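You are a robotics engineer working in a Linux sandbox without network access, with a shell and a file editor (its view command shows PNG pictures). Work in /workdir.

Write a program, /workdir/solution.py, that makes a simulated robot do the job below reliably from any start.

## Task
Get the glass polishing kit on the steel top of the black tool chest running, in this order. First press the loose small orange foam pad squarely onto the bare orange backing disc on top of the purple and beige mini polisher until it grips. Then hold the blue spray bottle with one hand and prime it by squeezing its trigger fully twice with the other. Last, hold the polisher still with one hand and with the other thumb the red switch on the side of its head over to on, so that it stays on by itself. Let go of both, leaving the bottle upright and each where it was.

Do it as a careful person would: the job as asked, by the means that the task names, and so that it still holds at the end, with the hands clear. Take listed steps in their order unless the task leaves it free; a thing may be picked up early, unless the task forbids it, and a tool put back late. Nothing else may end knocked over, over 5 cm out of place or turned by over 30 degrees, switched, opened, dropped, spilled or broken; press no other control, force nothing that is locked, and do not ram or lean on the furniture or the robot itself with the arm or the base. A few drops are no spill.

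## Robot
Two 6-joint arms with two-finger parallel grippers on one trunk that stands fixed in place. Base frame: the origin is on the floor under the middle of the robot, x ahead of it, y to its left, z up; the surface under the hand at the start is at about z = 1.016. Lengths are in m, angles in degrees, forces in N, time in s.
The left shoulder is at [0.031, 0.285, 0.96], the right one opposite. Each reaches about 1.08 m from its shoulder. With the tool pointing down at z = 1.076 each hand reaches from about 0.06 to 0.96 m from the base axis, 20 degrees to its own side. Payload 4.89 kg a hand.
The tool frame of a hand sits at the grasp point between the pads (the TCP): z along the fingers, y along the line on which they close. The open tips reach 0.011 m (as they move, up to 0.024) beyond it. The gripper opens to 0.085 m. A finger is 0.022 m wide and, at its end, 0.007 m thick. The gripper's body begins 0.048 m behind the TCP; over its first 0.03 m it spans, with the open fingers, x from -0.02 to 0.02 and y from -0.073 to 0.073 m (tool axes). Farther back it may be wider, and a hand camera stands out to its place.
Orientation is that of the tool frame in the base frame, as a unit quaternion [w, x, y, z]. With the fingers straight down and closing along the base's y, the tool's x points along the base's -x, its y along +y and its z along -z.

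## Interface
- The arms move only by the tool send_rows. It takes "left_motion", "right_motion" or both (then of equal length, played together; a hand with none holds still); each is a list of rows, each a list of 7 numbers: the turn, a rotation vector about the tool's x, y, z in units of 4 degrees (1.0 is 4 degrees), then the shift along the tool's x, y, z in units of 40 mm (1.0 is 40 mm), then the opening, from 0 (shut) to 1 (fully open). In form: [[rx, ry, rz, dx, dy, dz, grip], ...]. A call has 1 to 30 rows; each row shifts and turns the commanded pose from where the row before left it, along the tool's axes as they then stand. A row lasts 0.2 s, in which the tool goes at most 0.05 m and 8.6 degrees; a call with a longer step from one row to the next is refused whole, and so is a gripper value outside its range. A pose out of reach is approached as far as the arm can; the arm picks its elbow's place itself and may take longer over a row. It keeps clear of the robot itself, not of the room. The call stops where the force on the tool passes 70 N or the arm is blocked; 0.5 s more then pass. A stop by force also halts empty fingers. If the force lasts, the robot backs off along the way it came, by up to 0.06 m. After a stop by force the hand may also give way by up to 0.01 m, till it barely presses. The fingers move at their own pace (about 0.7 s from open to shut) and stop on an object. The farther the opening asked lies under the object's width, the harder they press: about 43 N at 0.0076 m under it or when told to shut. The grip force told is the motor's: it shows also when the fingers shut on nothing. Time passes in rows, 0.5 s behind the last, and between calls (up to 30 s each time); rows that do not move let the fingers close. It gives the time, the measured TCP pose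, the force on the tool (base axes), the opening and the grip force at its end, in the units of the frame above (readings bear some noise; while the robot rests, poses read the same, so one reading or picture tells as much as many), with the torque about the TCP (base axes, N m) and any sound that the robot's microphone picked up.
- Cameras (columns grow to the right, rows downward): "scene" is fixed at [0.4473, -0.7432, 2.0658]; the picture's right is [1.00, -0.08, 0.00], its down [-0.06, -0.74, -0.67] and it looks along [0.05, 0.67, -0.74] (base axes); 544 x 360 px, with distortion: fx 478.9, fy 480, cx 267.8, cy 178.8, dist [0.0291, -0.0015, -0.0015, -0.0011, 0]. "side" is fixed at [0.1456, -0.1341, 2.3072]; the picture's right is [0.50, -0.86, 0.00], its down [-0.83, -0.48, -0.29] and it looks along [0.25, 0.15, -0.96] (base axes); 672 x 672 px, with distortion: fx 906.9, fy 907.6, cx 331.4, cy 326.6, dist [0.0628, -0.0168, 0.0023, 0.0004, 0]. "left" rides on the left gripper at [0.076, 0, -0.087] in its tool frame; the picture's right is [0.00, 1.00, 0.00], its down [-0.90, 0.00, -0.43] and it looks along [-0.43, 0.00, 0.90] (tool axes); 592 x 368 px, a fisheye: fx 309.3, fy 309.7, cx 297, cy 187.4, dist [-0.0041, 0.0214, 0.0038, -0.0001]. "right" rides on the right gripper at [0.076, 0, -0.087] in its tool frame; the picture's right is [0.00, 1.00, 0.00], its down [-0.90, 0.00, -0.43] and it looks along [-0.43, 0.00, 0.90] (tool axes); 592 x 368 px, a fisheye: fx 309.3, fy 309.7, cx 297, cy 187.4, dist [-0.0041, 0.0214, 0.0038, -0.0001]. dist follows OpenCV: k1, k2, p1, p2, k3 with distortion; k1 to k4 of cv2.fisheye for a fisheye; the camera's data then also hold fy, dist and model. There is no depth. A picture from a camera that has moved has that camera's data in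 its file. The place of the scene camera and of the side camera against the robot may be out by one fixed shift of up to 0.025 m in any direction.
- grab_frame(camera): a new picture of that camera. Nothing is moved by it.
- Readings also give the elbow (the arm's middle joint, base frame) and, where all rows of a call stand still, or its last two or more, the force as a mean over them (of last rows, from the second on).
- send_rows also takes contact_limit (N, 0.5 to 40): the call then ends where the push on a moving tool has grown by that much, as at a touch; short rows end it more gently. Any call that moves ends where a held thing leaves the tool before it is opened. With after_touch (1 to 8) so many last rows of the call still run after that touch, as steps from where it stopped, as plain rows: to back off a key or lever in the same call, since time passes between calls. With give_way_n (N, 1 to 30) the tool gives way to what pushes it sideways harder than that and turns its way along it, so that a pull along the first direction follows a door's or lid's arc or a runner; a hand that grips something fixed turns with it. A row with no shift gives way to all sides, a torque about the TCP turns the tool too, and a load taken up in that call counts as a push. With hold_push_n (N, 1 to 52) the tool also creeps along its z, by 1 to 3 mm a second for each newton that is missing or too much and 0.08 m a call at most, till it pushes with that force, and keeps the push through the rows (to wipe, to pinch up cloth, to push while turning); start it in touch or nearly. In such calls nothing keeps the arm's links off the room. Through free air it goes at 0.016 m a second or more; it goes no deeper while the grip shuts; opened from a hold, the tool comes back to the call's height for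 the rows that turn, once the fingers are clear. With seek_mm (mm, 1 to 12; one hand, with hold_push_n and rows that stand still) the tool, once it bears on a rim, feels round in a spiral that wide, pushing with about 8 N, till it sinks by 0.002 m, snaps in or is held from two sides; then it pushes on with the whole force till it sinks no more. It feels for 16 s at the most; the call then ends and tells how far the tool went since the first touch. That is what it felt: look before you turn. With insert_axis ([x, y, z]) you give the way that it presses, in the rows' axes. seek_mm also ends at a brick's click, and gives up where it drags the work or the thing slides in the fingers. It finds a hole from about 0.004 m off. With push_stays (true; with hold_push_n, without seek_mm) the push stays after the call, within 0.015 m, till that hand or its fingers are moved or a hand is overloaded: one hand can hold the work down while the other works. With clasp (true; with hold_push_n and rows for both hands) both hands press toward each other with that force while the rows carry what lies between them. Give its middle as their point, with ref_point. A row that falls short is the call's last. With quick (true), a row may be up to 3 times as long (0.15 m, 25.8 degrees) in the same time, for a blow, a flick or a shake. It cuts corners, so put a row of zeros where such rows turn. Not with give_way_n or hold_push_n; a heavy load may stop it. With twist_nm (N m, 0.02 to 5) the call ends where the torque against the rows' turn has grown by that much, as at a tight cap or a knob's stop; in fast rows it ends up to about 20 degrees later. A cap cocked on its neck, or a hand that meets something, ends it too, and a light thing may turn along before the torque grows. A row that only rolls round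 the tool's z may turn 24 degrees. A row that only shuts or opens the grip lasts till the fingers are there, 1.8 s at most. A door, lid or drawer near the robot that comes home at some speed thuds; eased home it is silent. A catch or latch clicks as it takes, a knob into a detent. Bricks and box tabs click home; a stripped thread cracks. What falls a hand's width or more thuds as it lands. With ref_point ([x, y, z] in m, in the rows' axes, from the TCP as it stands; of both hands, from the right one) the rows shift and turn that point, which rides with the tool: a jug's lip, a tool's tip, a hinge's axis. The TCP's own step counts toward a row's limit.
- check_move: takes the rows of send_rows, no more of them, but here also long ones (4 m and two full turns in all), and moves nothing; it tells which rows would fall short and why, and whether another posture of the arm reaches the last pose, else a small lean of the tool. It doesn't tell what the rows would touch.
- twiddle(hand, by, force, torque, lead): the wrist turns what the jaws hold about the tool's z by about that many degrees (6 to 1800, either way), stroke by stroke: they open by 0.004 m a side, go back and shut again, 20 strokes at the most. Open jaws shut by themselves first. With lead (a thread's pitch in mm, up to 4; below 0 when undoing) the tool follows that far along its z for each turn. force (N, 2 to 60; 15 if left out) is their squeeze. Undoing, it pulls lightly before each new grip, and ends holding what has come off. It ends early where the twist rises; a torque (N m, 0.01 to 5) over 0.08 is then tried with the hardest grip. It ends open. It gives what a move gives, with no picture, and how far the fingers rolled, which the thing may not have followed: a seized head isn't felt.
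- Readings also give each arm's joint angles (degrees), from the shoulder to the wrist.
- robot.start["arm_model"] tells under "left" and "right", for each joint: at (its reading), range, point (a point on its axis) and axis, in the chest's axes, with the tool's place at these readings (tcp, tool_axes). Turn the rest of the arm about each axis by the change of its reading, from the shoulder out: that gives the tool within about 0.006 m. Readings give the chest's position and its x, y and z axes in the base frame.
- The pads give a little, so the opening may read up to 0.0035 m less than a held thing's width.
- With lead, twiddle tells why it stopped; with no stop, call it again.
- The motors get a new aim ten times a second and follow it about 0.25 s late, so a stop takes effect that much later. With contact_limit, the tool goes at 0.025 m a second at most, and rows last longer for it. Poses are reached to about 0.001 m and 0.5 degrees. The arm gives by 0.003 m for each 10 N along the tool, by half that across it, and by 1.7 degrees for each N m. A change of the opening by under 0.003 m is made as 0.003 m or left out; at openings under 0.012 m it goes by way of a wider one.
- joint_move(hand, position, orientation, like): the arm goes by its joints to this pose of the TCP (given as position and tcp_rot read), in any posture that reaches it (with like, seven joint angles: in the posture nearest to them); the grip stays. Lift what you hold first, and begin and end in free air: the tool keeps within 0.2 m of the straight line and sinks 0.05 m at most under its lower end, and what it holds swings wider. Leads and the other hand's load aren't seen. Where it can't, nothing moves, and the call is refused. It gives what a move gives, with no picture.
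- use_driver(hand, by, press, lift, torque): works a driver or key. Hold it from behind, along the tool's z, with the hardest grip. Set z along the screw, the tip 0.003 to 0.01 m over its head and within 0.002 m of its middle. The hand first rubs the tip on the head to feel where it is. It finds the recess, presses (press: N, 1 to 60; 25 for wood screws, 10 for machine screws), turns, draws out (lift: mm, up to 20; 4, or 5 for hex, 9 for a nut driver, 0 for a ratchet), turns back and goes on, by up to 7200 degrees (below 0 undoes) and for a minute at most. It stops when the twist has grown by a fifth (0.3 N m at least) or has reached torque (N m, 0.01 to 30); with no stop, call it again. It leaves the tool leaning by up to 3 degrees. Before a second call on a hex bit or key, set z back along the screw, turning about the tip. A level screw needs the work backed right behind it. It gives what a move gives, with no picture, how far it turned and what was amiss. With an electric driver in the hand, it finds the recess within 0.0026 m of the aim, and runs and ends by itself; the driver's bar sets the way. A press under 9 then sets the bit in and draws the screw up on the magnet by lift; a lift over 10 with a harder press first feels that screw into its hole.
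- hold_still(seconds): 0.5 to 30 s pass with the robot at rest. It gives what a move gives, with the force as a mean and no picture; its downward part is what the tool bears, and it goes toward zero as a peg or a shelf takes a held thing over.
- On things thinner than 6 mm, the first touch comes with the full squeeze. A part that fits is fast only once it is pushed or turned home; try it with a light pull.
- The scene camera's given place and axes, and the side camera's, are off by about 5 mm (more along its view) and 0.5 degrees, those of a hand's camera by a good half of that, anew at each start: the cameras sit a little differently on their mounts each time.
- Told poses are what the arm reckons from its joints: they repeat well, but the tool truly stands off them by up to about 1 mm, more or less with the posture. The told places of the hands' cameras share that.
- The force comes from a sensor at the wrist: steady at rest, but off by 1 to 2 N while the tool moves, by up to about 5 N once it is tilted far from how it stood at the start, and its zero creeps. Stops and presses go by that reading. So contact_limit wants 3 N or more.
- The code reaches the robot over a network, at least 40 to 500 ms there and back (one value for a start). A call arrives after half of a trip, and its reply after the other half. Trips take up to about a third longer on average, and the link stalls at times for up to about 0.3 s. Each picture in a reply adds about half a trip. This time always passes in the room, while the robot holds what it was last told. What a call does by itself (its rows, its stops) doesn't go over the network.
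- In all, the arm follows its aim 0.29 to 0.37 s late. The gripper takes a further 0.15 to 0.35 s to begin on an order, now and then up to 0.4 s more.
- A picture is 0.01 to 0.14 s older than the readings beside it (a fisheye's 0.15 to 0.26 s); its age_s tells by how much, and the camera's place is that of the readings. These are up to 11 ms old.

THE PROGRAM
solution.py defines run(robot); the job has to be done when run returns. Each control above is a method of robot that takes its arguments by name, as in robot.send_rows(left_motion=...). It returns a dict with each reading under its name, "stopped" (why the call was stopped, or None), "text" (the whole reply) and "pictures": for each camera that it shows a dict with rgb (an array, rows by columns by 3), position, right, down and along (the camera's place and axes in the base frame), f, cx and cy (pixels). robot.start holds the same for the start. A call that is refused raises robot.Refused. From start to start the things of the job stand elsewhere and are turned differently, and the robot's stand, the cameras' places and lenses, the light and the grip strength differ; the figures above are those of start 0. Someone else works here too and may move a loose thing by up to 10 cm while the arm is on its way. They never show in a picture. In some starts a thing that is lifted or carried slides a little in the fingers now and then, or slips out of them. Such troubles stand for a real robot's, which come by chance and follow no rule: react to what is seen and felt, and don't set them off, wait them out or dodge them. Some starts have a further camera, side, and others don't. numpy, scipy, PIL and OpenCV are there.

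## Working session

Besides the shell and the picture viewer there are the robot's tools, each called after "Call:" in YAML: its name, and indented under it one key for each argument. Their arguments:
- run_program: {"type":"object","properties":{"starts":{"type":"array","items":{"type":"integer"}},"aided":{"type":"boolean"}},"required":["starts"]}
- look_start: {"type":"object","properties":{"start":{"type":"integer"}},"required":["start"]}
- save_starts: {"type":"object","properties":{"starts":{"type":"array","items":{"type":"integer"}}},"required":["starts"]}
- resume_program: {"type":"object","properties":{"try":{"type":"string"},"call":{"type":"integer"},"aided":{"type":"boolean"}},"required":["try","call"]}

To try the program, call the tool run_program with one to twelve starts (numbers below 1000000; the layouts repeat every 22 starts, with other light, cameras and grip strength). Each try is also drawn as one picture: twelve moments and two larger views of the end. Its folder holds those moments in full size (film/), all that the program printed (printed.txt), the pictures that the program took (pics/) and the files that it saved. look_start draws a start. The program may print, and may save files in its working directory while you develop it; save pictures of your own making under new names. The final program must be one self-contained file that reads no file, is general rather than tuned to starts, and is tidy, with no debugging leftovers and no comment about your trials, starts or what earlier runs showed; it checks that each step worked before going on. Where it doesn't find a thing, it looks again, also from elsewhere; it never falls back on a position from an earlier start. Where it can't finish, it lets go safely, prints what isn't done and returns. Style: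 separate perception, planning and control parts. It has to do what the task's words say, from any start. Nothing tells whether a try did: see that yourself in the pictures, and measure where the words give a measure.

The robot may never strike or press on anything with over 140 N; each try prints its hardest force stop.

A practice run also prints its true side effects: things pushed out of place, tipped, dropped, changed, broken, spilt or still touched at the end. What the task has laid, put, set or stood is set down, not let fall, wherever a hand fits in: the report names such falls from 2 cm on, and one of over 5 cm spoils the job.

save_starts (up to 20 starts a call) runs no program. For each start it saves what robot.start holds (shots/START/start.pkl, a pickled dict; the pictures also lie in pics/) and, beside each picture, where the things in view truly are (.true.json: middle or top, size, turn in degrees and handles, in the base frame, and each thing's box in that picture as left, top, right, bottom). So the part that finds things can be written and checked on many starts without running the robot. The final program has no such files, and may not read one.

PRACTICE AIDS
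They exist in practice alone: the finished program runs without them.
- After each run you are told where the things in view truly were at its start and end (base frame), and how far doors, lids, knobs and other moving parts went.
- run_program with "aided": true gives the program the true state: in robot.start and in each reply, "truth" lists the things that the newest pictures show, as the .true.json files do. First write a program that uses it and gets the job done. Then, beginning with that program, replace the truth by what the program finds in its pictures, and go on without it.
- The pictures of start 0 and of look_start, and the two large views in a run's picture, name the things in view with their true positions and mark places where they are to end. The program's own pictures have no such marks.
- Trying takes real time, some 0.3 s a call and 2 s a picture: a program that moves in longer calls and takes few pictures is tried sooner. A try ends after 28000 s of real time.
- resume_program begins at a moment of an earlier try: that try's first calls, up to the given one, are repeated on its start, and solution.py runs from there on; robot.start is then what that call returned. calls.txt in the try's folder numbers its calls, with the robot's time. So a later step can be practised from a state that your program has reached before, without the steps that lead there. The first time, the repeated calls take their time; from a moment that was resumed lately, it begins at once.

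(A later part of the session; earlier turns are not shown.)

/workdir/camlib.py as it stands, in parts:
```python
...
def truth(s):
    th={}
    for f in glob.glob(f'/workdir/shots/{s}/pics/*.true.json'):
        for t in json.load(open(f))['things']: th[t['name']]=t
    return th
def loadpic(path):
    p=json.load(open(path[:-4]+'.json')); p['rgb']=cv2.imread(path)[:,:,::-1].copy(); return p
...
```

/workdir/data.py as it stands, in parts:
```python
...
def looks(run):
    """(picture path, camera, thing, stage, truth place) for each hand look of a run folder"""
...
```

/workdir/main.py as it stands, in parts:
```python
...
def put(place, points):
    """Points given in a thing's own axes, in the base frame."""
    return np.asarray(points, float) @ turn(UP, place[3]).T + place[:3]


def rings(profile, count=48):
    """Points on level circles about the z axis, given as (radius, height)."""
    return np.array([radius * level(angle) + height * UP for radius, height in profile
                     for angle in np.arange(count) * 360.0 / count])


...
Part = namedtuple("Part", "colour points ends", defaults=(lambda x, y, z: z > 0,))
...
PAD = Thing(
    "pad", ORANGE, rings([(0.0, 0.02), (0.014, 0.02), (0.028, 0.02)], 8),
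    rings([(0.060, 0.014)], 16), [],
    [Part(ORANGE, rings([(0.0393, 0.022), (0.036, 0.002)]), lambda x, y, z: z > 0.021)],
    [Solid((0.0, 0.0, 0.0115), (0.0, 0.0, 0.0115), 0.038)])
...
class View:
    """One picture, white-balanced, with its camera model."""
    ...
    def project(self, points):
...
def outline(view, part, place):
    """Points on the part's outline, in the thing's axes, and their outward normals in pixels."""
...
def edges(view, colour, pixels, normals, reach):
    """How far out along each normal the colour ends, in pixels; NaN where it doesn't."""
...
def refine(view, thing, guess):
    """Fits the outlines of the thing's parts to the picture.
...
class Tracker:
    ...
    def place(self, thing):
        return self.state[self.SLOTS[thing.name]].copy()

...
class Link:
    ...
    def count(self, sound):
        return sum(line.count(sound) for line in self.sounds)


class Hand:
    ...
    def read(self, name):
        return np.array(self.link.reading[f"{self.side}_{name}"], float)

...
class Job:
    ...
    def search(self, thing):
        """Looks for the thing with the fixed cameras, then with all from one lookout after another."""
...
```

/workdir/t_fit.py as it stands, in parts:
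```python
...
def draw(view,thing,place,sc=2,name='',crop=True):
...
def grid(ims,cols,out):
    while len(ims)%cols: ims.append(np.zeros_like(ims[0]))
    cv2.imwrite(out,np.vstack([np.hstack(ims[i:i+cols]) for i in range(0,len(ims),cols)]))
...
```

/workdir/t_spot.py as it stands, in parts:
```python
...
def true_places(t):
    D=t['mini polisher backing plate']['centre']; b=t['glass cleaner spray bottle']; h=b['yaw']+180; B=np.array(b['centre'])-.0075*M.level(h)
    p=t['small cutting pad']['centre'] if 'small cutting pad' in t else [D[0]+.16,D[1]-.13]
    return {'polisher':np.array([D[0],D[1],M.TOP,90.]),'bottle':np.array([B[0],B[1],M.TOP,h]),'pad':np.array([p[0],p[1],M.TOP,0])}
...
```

```bash
cd /workdir; cut -c1-210 runs/009_start126/log.txt | sed 's/fit_pad>//; s/stopped in row \([0-9]*\) (right hand): /r\1 /'; cat > summ.py <<'EOF'
import sys,glob,re,numpy as np
from data import *
for run in sorted(sum((glob.glob(a) for a in sys.argv[1:]),[])):
    f=run+'/log.txt' if os.path.exists(run+'/log.txt') else run+'/printed.txt'
    L=open(f).read().split('\n'); s=int(run.split('start')[-1]); T=true_places(C.truth(s%22)); out=[]; stage=''; disc=None
    for l in L:
        if l.startswith('#'): stage=l.split()[2]
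        m=re.search(r'SEE #\d+ (\w+) (\w+)/.*-> \[([^\]]*)\]',l)
        if m:
            p=np.array(m[3].split(),float)
            if m[2]=='polisher' and 'fit_pad' in stage: disc=p
            if m[2]=='pad' and p[2]>1.1: out.append('%s(%.1f,%.1f|t %.1f,%.1f)'%('P' if 'press' in stage else 'S',*(1e3*(p-disc)[:2]),*(1e3*(p-T['polisher'])[:2])))
    t='\n'.join(L)
    print(run[5:],'miss',t.count('MISS'),'loc',t.count('LOCATE')-3,'presses',len(re.findall(r'press_pad right n\d+ \{',t)),'snap',t.count("'snap'"),'clicks',t.count("'click'"),*out,[x for x in set(re.findall(r"\['([a-z ]+)'",t)) if x not in('click','snap')] or '')
EOF
python3 summ.py 'runs/00[789]_*'
```

```text
   LOCATE polisher [ 0.5961 -0.0161  1.016  92.    ]
   LOCATE bottle [  0.471    0.2915   1.016  224.    ]
   LOCATE pad [ 0.7594 -0.1489  1.016   0.    ]
#1 t3.2 survey left n4  p[0.4264 0.2083 1.326 ] f[ 0.   0.1 -0.8] w0.0853 g0.1  
#2 t5.2 survey right n4  p[ 0.3732 -0.1047  1.306 ] f[ 0.  -0.1 -0.5] w0.0853 g0.0  
#3 t7.5 survey>close_in>reach>go left n6  p[0.4164 0.3168 1.2962] f[-0.7 -0.4 -0.4] w0.0853 g0.1  
   SEE #4 left bottle/2 seen[  0.4699   0.2866   1.0166 234.1765] shown[0.99 1.  ] -> [  0.4702   0.2867   1.016  234.1711] sd[3.6 3.2 0.7 1.1] cam[ 0.2 -0.2  0.4]
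#5 t10.4 survey>reach>go left n6  p[0.3598 0.3301 1.3258] f[ 0.1  0.3 -0.6] w0.0853 g0.1  
#6 t14.1 survey>close_in>reach>go right n13  p[ 0.5962 -0.0161  1.1683] f[ 0.   0.  -0.4] w0.0853 g0.1  
   SEE #7 right polisher/3 seen[ 0.6032 -0.0175  1.0165 89.3195] shown[1.   0.   0.97] -> [ 0.603  -0.0173  1.016  89.3245] sd[3.  3.2 0.7 1.1] cam[ 0.3 -0.1  0.5]
#8 t18.4 survey>close_in>reach>go right n13  p[ 0.603  -0.0176  1.1687] f[-0.3  0.3  0.2] w0.0853 g0.1  
   SEE #9 right polisher/3 seen[ 0.6011 -0.0214  1.017  89.798 ] shown[1.   0.88 0.94] -> [ 0.6001 -0.0184  1.016  89.6418] sd[0.8 0.8 0.7 0.6] cam[ 2.9 -1.4  0.1]
#10 t21.6 take_pad>close_in>reach>go right n7  p[ 0.7598 -0.1486  1.1129] f[-0.2  0.  -0.6] w0.0853 g0.1  
   SEE #11 right pad/1 seen[ 0.7601 -0.1516  1.0173 -0.1504] shown[1.] -> [ 0.7591 -0.1487  1.016  -0.1522] sd[1.2 1.1 0.7 5.1] cam[ 2.9 -1.4  0.3]
#12 t24.2 take_pad>close_in>reach>go right n4  p[ 0.7589 -0.1481  1.0658] f[ 0.  -0.1  0.1] w0.0853 g0.0  
   SEE #13 right pad/1 seen[ 0.7604 -0.1516  1.0171 -0.4705] shown[1.] -> [ 0.7592 -0.1487  1.0161 -0.317 ] sd[1.1 1.  0.7 3.6] cam[ 2.9 -1.5  0.4]
#14 t26.8 take_pad>reach>go right n3  p[ 0.7591 -0.148   1.0627] f[ 0.3 -0.4 -0.1] w0.0853 g0.1  
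#15 t29.3 take_pad right n7 {'contact_limit': 4.0} p[ 0.7592 -0.148   1.0382] f[-0.1 -0.6  0.3] w0.0853 g0.1  
#16 t31.0 take_pad right n1  p[ 0.7589 -0.1481  1.0405] f[-1.  -0.3  3.9] w0.0603 g6.0  
#17 t32.7 set_pad>bring_pad>carry>go right n3  p[ 0.7591 -0.148   1.0496] f[ 0.2 -0.2 -0.6] w0.0603 g5.9  
#18 t35.4 set_pad>bring_pad>carry>go right n8  p[ 0.6857 -0.0878  1.1531] f[ 0.2 -0.2  0.2] w0.0603 g5.5  
   SEE #19 right polisher/3 seen[ 0.6012 -0.0202  1.0155 90.5681] shown[1. 0. 0.] -> [ 0.6001 -0.0183  1.016  89.6497] sd[0.7 0.8 0.6 0.6] cam[ 2.8 -1.3  0.4]
#20 t38.5 set_pad>bring_pad>carry>go right n7  p[ 0.6003 -0.0177  1.1528] f[ 0.4 -0.6 -0.4] w0.0603 g5.6  
#21 t41.8 set_pad right n17 {'contact_limit': 3.0} p[ 0.6005 -0.0178  1.1391] f[ 0.1 -0.2  0.6] w0.0603 g5.6 r12 TOUCH 
#22 t43.6 set_pad right n1  p[ 0.6006 -0.0178  1.1391] f[0.2 0.1 0.4] w0.0853 g0.1  
#23 t45.4 set_pad right n3  p[ 0.6005 -0.0176  1.1657] f[ 0.5 -0.1 -0.6] w0.0853 g0.0  
#24 t47.1 set_pad>reach>go right n3  p[ 0.6002 -0.0186  1.1678] f[ 0.2  0.1 -0.6] w0.0853 g0.1  
   SEE #25 right pad/1 seen[ 0.6018 -0.0189  1.116  88.961 ] shown[0.99] -> [ 0.6008 -0.0161  1.115  88.9765] sd[1.2 1.  0.7 4.8] cam[ 2.8 -1.4  0.4]
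#26 t49.4 press_pad right n3  p[ 0.6007 -0.0159  1.1699] f[ 0.2 -0.3 -0.3] w0.0853 g0.0  
#27 t51.7 press_pad right n1  p[ 0.6006 -0.016   1.1701] f[ 0.1  0.  -0.5] w0.0000 g29.8  
#28 t56.2 press_pad right n23 {'contact_limit': 22.0} p[ 0.6005 -0.0159  1.1604] f[-0.2 -0.4  0.4] w0.0000 g29.7 r18 TOUCH 
#29 t57.9 press_pad right n3  p[ 0.6011 -0.016   1.1701] f[ 0.  -0.2 -0.3] w0.0000 g29.8  
#30 t63.6 press_pad right n23 {'contact_limit': 30.0} p[ 0.6004 -0.0159  1.1596] f[ 0.5 -0.3 28.8] w0.0000 g26.9  
#31 t65.3 press_pad right n3  p[ 0.6008 -0.0161  1.1709] f[ 0.3 -0.3 -0.1] w0.0000 g30.2  
#32 t71.0 press_pad right n23 {'contact_limit': 38.0} p[ 0.6004 -0.016   1.1595] f[ 0.7 -0.3 26.4] w0.0000 g27.2  
#33 t72.7 press_pad right n3  p[ 0.6007 -0.0168  1.1717] f[ 0.3 -0.1 -0.1] w0.0000 g29.6  
#34 t75.4 press_pad right n1  p[ 0.6007 -0.0168  1.1717] f[ 0.1  0.1 -0.2] w0.0853 g0.1  
#35 t77.0 press_pad>pad_resists right n3  p[ 0.6007 -0.0167  1.1408] f[ 0.  -0.3  0.1] w0.0853 g0.0  
#36 t78.9 press_pad>pad_resists right n1  p[ 0.6008 -0.0166  1.1423] f[-0.3 -0.4  2.8] w0.0655 g4.2  
#37 t80.6 press_pad>pad_resists right n3  p[ 0.6007 -0.0166  1.1432] f[-0.6 -0.1 -0.2] w0.0653 g2.8  
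#38 t82.3 press_pad>pad_resists right n3  p[ 0.6007 -0.0167  1.144 ] f[-0.4  0.   0. ] w0.0653 g3.2  
#39 t84.0 press_pad>pad_resists right n3  p[ 0.6009 -0.0165  1.145 ] f[-0.2  0.1 -0.6] w0.0653 g3.1  
#40 t85.6 press_pad>pad_resists right n3  p[ 0.6007 -0.0166  1.1458] f[-0.2  0.3 -0.5] w0.0653 g2.6  
#41 t87.3 press_pad>pad_resists right n3  p[ 0.6006 -0.0166  1.1421] f[-0.1 -0.1  3. ] w0.0655 g3.8  
#42 t89.0 press_pad>pad_resists right n1  p[ 0.6006 -0.0166  1.1412] f[0.1 0.  0.3] w0.0853 g0.1  
#43 t90.7 press_pad>pad_resists right n3  p[ 0.6007 -0.0166  1.1716] f[ 0.2 -0.1 -0.2] w0.0853 g0.0  
#44 t94.0 withdraw>go right n11  p[ 0.3601 -0.2803  1.3091] f[ 0.3  0.3 -0.2] w0.0853 g0.0  
#45 t95.7 withdraw>go right n3  p[ 0.3603 -0.2802  1.306 ] f[0.2 0.3 0.1] w0.0853 g0.1  
#46 t97.4 withdraw>go left n3  p[0.3596 0.3301 1.3256] f[-0.3  0.1  0.1] w0.0853 g0.0  
007_start0 miss 0 loc 0 presses 1 snap 1 clicks 3 S(-0.4,-0.2|t -1.7,-0.8) P(-0.6,-0.1|t -1.9,-0.7) 
007_start3 miss 0 loc 0 presses 1 snap 1 clicks 3 S(-0.8,0.7|t -1.6,1.5) P(-1.2,0.5|t -2.0,1.3) 
007_start8 miss 0 loc 0 presses 1 snap 1 clicks 3 S(0.2,0.0|t -0.9,1.1) P(-0.3,0.0|t -1.4,1.1) 
008_start1 miss 0 loc 0 presses 1 snap 1 clicks 3 S(1.2,-0.4|t 0.4,-2.2) P(-0.2,-0.4|t -1.0,-2.2) 
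008_start13 miss 0 loc 0 presses 1 snap 1 clicks 3 S(0.0,-2.3|t 1.2,-4.0) P(-0.7,-1.4|t 0.5,-3.1) 
008_start15 miss 0 loc 0 presses 1 snap 1 clicks 3 S(0.8,1.1|t -1.5,1.6) P(-0.7,0.4|t -3.0,0.9) 
008_start18 miss 0 loc 0 presses 1 snap 1 clicks 3 S(-0.3,0.0|t -1.3,0.6) P(-1.0,-0.1|t -2.0,0.5) 
008_start2 miss 0 loc 0 presses 1 snap 1 clicks 3 S(-0.5,-0.4|t 1.1,-0.6) P(-0.8,-0.2|t 0.8,-0.4) 
008_start4 miss 0 loc 0 presses 1 snap 1 clicks 3 S(-0.5,0.6|t 1.1,2.0) P(-0.6,0.4|t 1.0,1.8) 
008_start6 miss 0 loc 0 presses 1 snap 1 clicks 3 S(-0.2,-0.3|t -1.5,-1.0) P(-0.7,-0.1|t -2.0,-0.8) 
008_start9 miss 0 loc 0 presses 1 snap 1 clicks 3 S(-0.7,0.0|t 0.1,0.7) P(-1.0,-0.1|t -0.2,0.6) 
009_start101 miss 0 loc 0 presses 1 snap 1 clicks 3 S(-0.8,0.2|t 1.5,-0.1) P(-1.3,0.0|t 1.0,-0.3) 
009_start102 miss 0 loc 0 presses 1 snap 1 clicks 3 S(-0.4,0.9|t -1.2,2.0) P(-0.4,0.7|t -1.2,1.8) 
009_start113 miss 0 loc 0 presses 1 snap 1 clicks 3 S(0.3,0.5|t 1.3,1.3) P(0.2,0.4|t 1.2,1.2) 
009_start115 miss 0 loc 0 presses 1 snap 1 clicks 3 S(-0.4,-0.4|t 0.5,-1.3) P(-0.7,-0.3|t 0.2,-1.2) 
009_start117 miss 0 loc 0 presses 1 snap 1 clicks 3 S(-0.7,1.2|t -2.0,2.4) P(-0.7,0.9|t -2.0,2.1) 
009_start120 miss 0 loc 0 presses 1 snap 1 clicks 3 S(-0.4,0.2|t -1.8,1.0) P(-0.7,0.2|t -2.1,1.0) 
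009_start121 miss 0 loc 0 presses 1 snap 1 clicks 3 S(-0.2,-0.5|t -2.0,0.4) P(-0.4,-0.5|t -2.2,0.4) 
009_start122 miss 0 loc 0 presses 1 snap 1 clicks 3 S(-0.8,1.1|t -2.4,2.6) P(-1.0,1.0|t -2.6,2.5) 
009_start126 miss 0 loc 0 presses 3 snap 0 clicks 0 S(0.7,2.2|t 0.8,3.9) 
009_start127 miss 0 loc 0 presses 1 snap 1 clicks 3 S(-0.2,-2.2|t 1.1,-4.9) P(-0.7,-1.0|t 0.6,-3.7) 
009_start129 miss 0 loc 0 presses 1 snap 1 clicks 3 S(0.4,0.2|t 3.8,0.5) P(0.1,0.1|t 3.5,0.4) 
009_start131 miss 0 loc 0 presses 1 snap 1 clicks 3 S(-0.2,-0.2|t 1.4,0.4) P(-0.6,-0.1|t 1.0,0.5) 
```

```bash
cd /workdir; cat > t_held.py <<'EOF'
import cv2,sys
from data import *; from t_fit import draw, grid
np.set_printoptions(precision=1,suppress=True,linewidth=200)
ims=[]
for run in ['runs/009_start126','runs/009_start127','runs/008_start13','runs/007_start8']:
    for p,cam,th,stage,t in looks(run):
        if 'carry' in stage:
            v=M.View(cam,C.loadpic(p)); line=[l for l in open(run+('/log.txt' if run[7]!='7' else '/printed.txt')) if 'carry' in l and l.startswith('#')][1]
            tcp=np.array(re.search(r'p\[([^\]]*)\]',line)[1].split(),float)
            s=M.refine(v,M.PAD,np.r_[tcp-(0,0,.023),0]); print(run,(s.place[:3]-tcp)*1e3,np.round(s.shown,2))
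            ims.append(cv2.resize(draw(v,M.PAD,s.place,name=run[-8:],crop=False),None,fx=.66,fy=.66,interpolation=cv2.INTER_AREA))
grid(ims,2,'v/a.jpg')
EOF
python3 t_held.py
```

```text
runs/009_start126 [ 34.5  -2.1 -49.9] [0.9]
runs/009_start127 [ 36.7  -5.1 -58. ] [0.9]
runs/008_start13 [ 41.   -0.8 -50.1] [0.9]
runs/007_start8 [ 32.9  -0.7 -42.7] [0.9]
```

View /workdir/v/a.jpg

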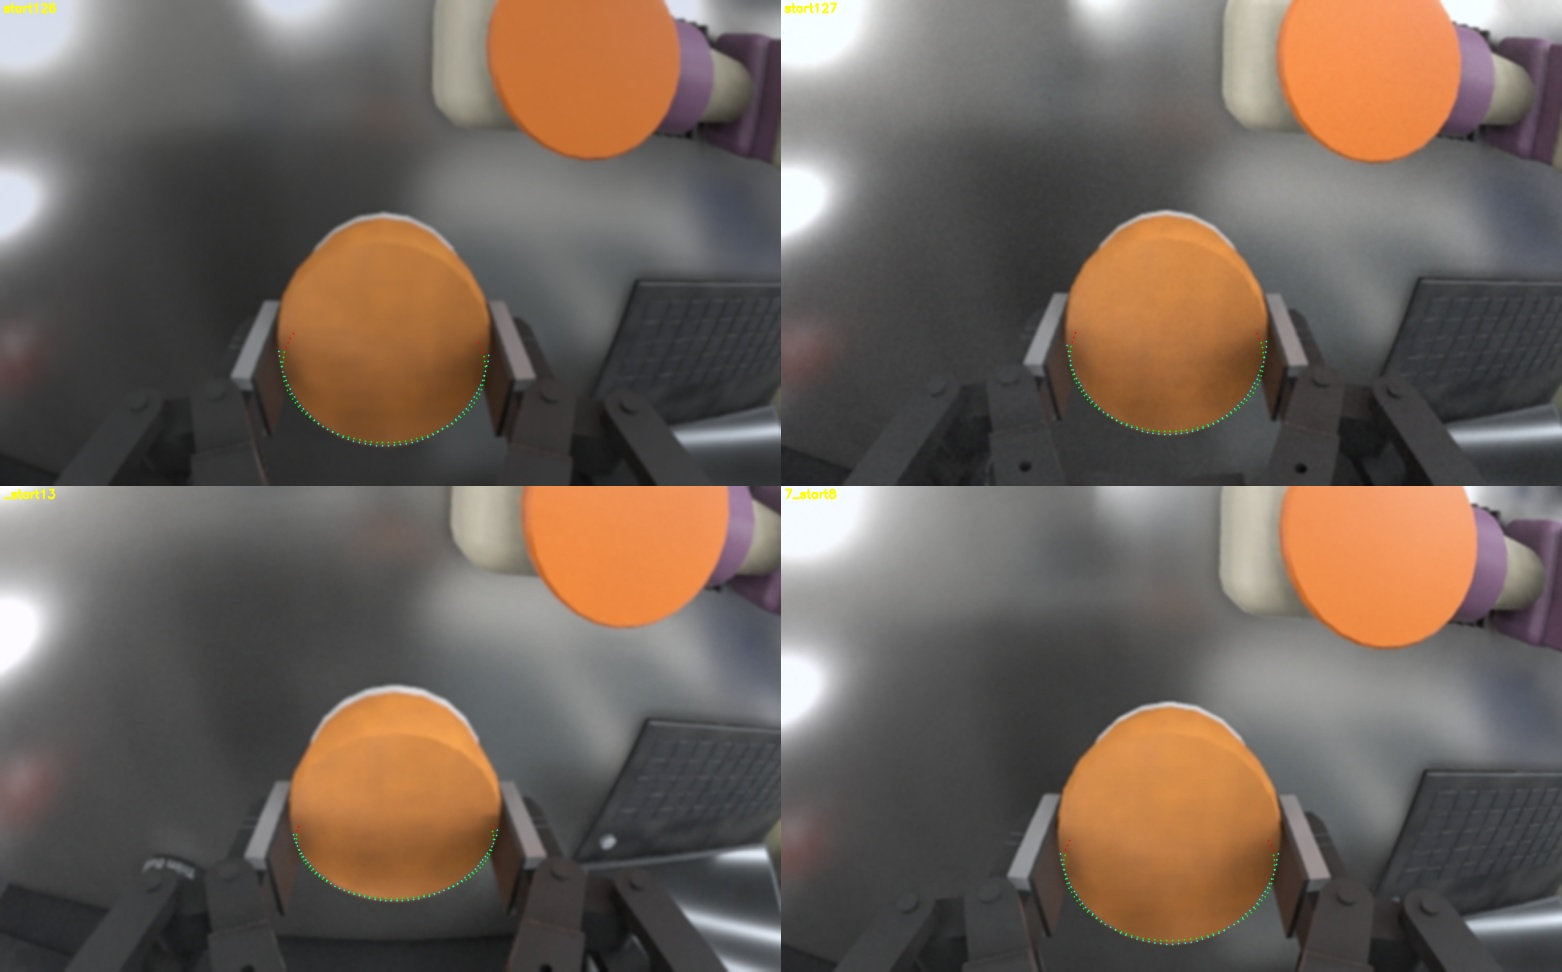

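```bash
cd /workdir; cat > t_held.py <<'EOF'
import cv2,sys
from data import *; from t_fit import draw, grid
from scipy.optimize import least_squares
np.set_printoptions(precision=1,suppress=True,linewidth=200)
D=[]
for run in sorted(glob.glob('runs/00[789]_*')):
    L=open(run+('/log.txt' if run[7]!='7' else '/printed.txt')).read().split('\n')
    P=lambda l:np.array(re.search(r' p\[([^\]]*)\]',l)[1].split(),float); A=lambda l,k:np.array(re.search(k+r'\[([^\]]*)\]',l)[1].split(),float)
    i=[k for k,l in enumerate(L) if 'SEE' in l and 'carry' in L[k-1]][0]; tcp=P(L[i-1]); disc=A(L[i],'-> '); cam=A(L[i],'cam')/1e3
    pad=A([l for l in L[:i] if 'SEE' in l and 'pad/' in l][-1],'-> '); g=[l for l in L[:i] if 'take_pad right n7' in l][-1]
    j=[k for k,l in enumerate(L) if 'set_pad right n17' in l][0]; rel=P(L[j]); S=A([l for l in L[j:] if 'SEE' in l][0],'-> ')
    p=[l[0] for l in looks(run) if 'carry' in l[3]][0]; v=M.View('right',C.loadpic(p))
    hang=P(g)-pad[:3]; exp=np.r_[tcp-hang-v.axes@cam,0]
    D.append((run,v,exp,hang,rel,S,float(re.search(r' w([\d.]+)',L[i-1])[1])))
def thing(a,b,a2,b2,z2=.003): return M.PAD._replace(parts=[M.Part(M.ORANGE,np.vstack([M.rings([(1,0)])*(a,b,0)+(0,0,.022),M.rings([(1,0)])*(a2,b2,0)+(0,0,z2)]))])
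th=thing(.040,.0315,.037,.029); E=[]
for run,v,exp,*_ in D:
    s=M.refine(v,th,exp); q,nn=M.outline(v,th.parts[0],s.place); px=v.project(M.put(s.place,q)); g=M.edges(v,M.ORANGE,px,nn,6); k=np.isfinite(g); E.append(((px+nn*g[:,None])[k],nn[k]))
def res(x):
    pts=thing(*x[:4]/1e3).parts[0].points; out=[x[4:]*np.tile([1,.3,1],len(D))*3]
    for i,((run,v,exp,*_),(e,nn)) in enumerate(zip(D,E)):
        out.append((v.project(M.put(exp+np.r_[x[4+3*i:7+3*i]/1e3,0],pts))@nn.T).max(0)-np.sum(e*nn,1))
    return np.concatenate(out)
r=least_squares(res,np.r_[40,31.5,37,29,np.zeros(3*len(D))],loss='soft_l1',max_nfev=20); print(r.x[:4],np.median(abs(r.fun)))
th=thing(*r.x[:4]/1e3); ims=[]; R=[]
for run,v,exp,hang,rel,S,w in D:
    s=M.refine(v,th,exp); d=s.place[:3]-exp[:3]; act=(S[:3]-(rel-hang))[:2]
    print(run[5:],'inhand',d*1e3,'%.0f'%s.place[3],'actual',act*1e3,np.round(s.shown,2),w); R.append(np.r_[d*1e3,act*1e3])
    ims.append(cv2.resize(draw(v,th,s.place,name=run[-8:]),None,fx=.7,fy=.7,interpolation=cv2.INTER_AREA))
R=np.array(R); print('sd actual',R[:,3:].std(0),'mean',R[:,3:].mean(0),'sd resid',(R[:,3:]-R[:,:2]).std(0).round(2).tolist(),'mean',(R[:,3:]-R[:,:2]).mean(0))
grid(ims[:4],4,'v/a.jpg')
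EOF
python3 t_held.py
```

```text
Traceback (most recent call last):
  File "/workdir/t_held.py", line 10, in <module>
    pad=A([l for l in L[:i] if 'SEE' in l and 'pad/' in l][-1],'-> '); g=[l for l in L[:i] if 'take_pad right n7' in l][-1]
                                                                         ~~~~~~~~~~~~~~~~~~~~~~~~~~~~~~~~~~~~~~~~~~~~~~^^^^
IndexError: list index out of range
```

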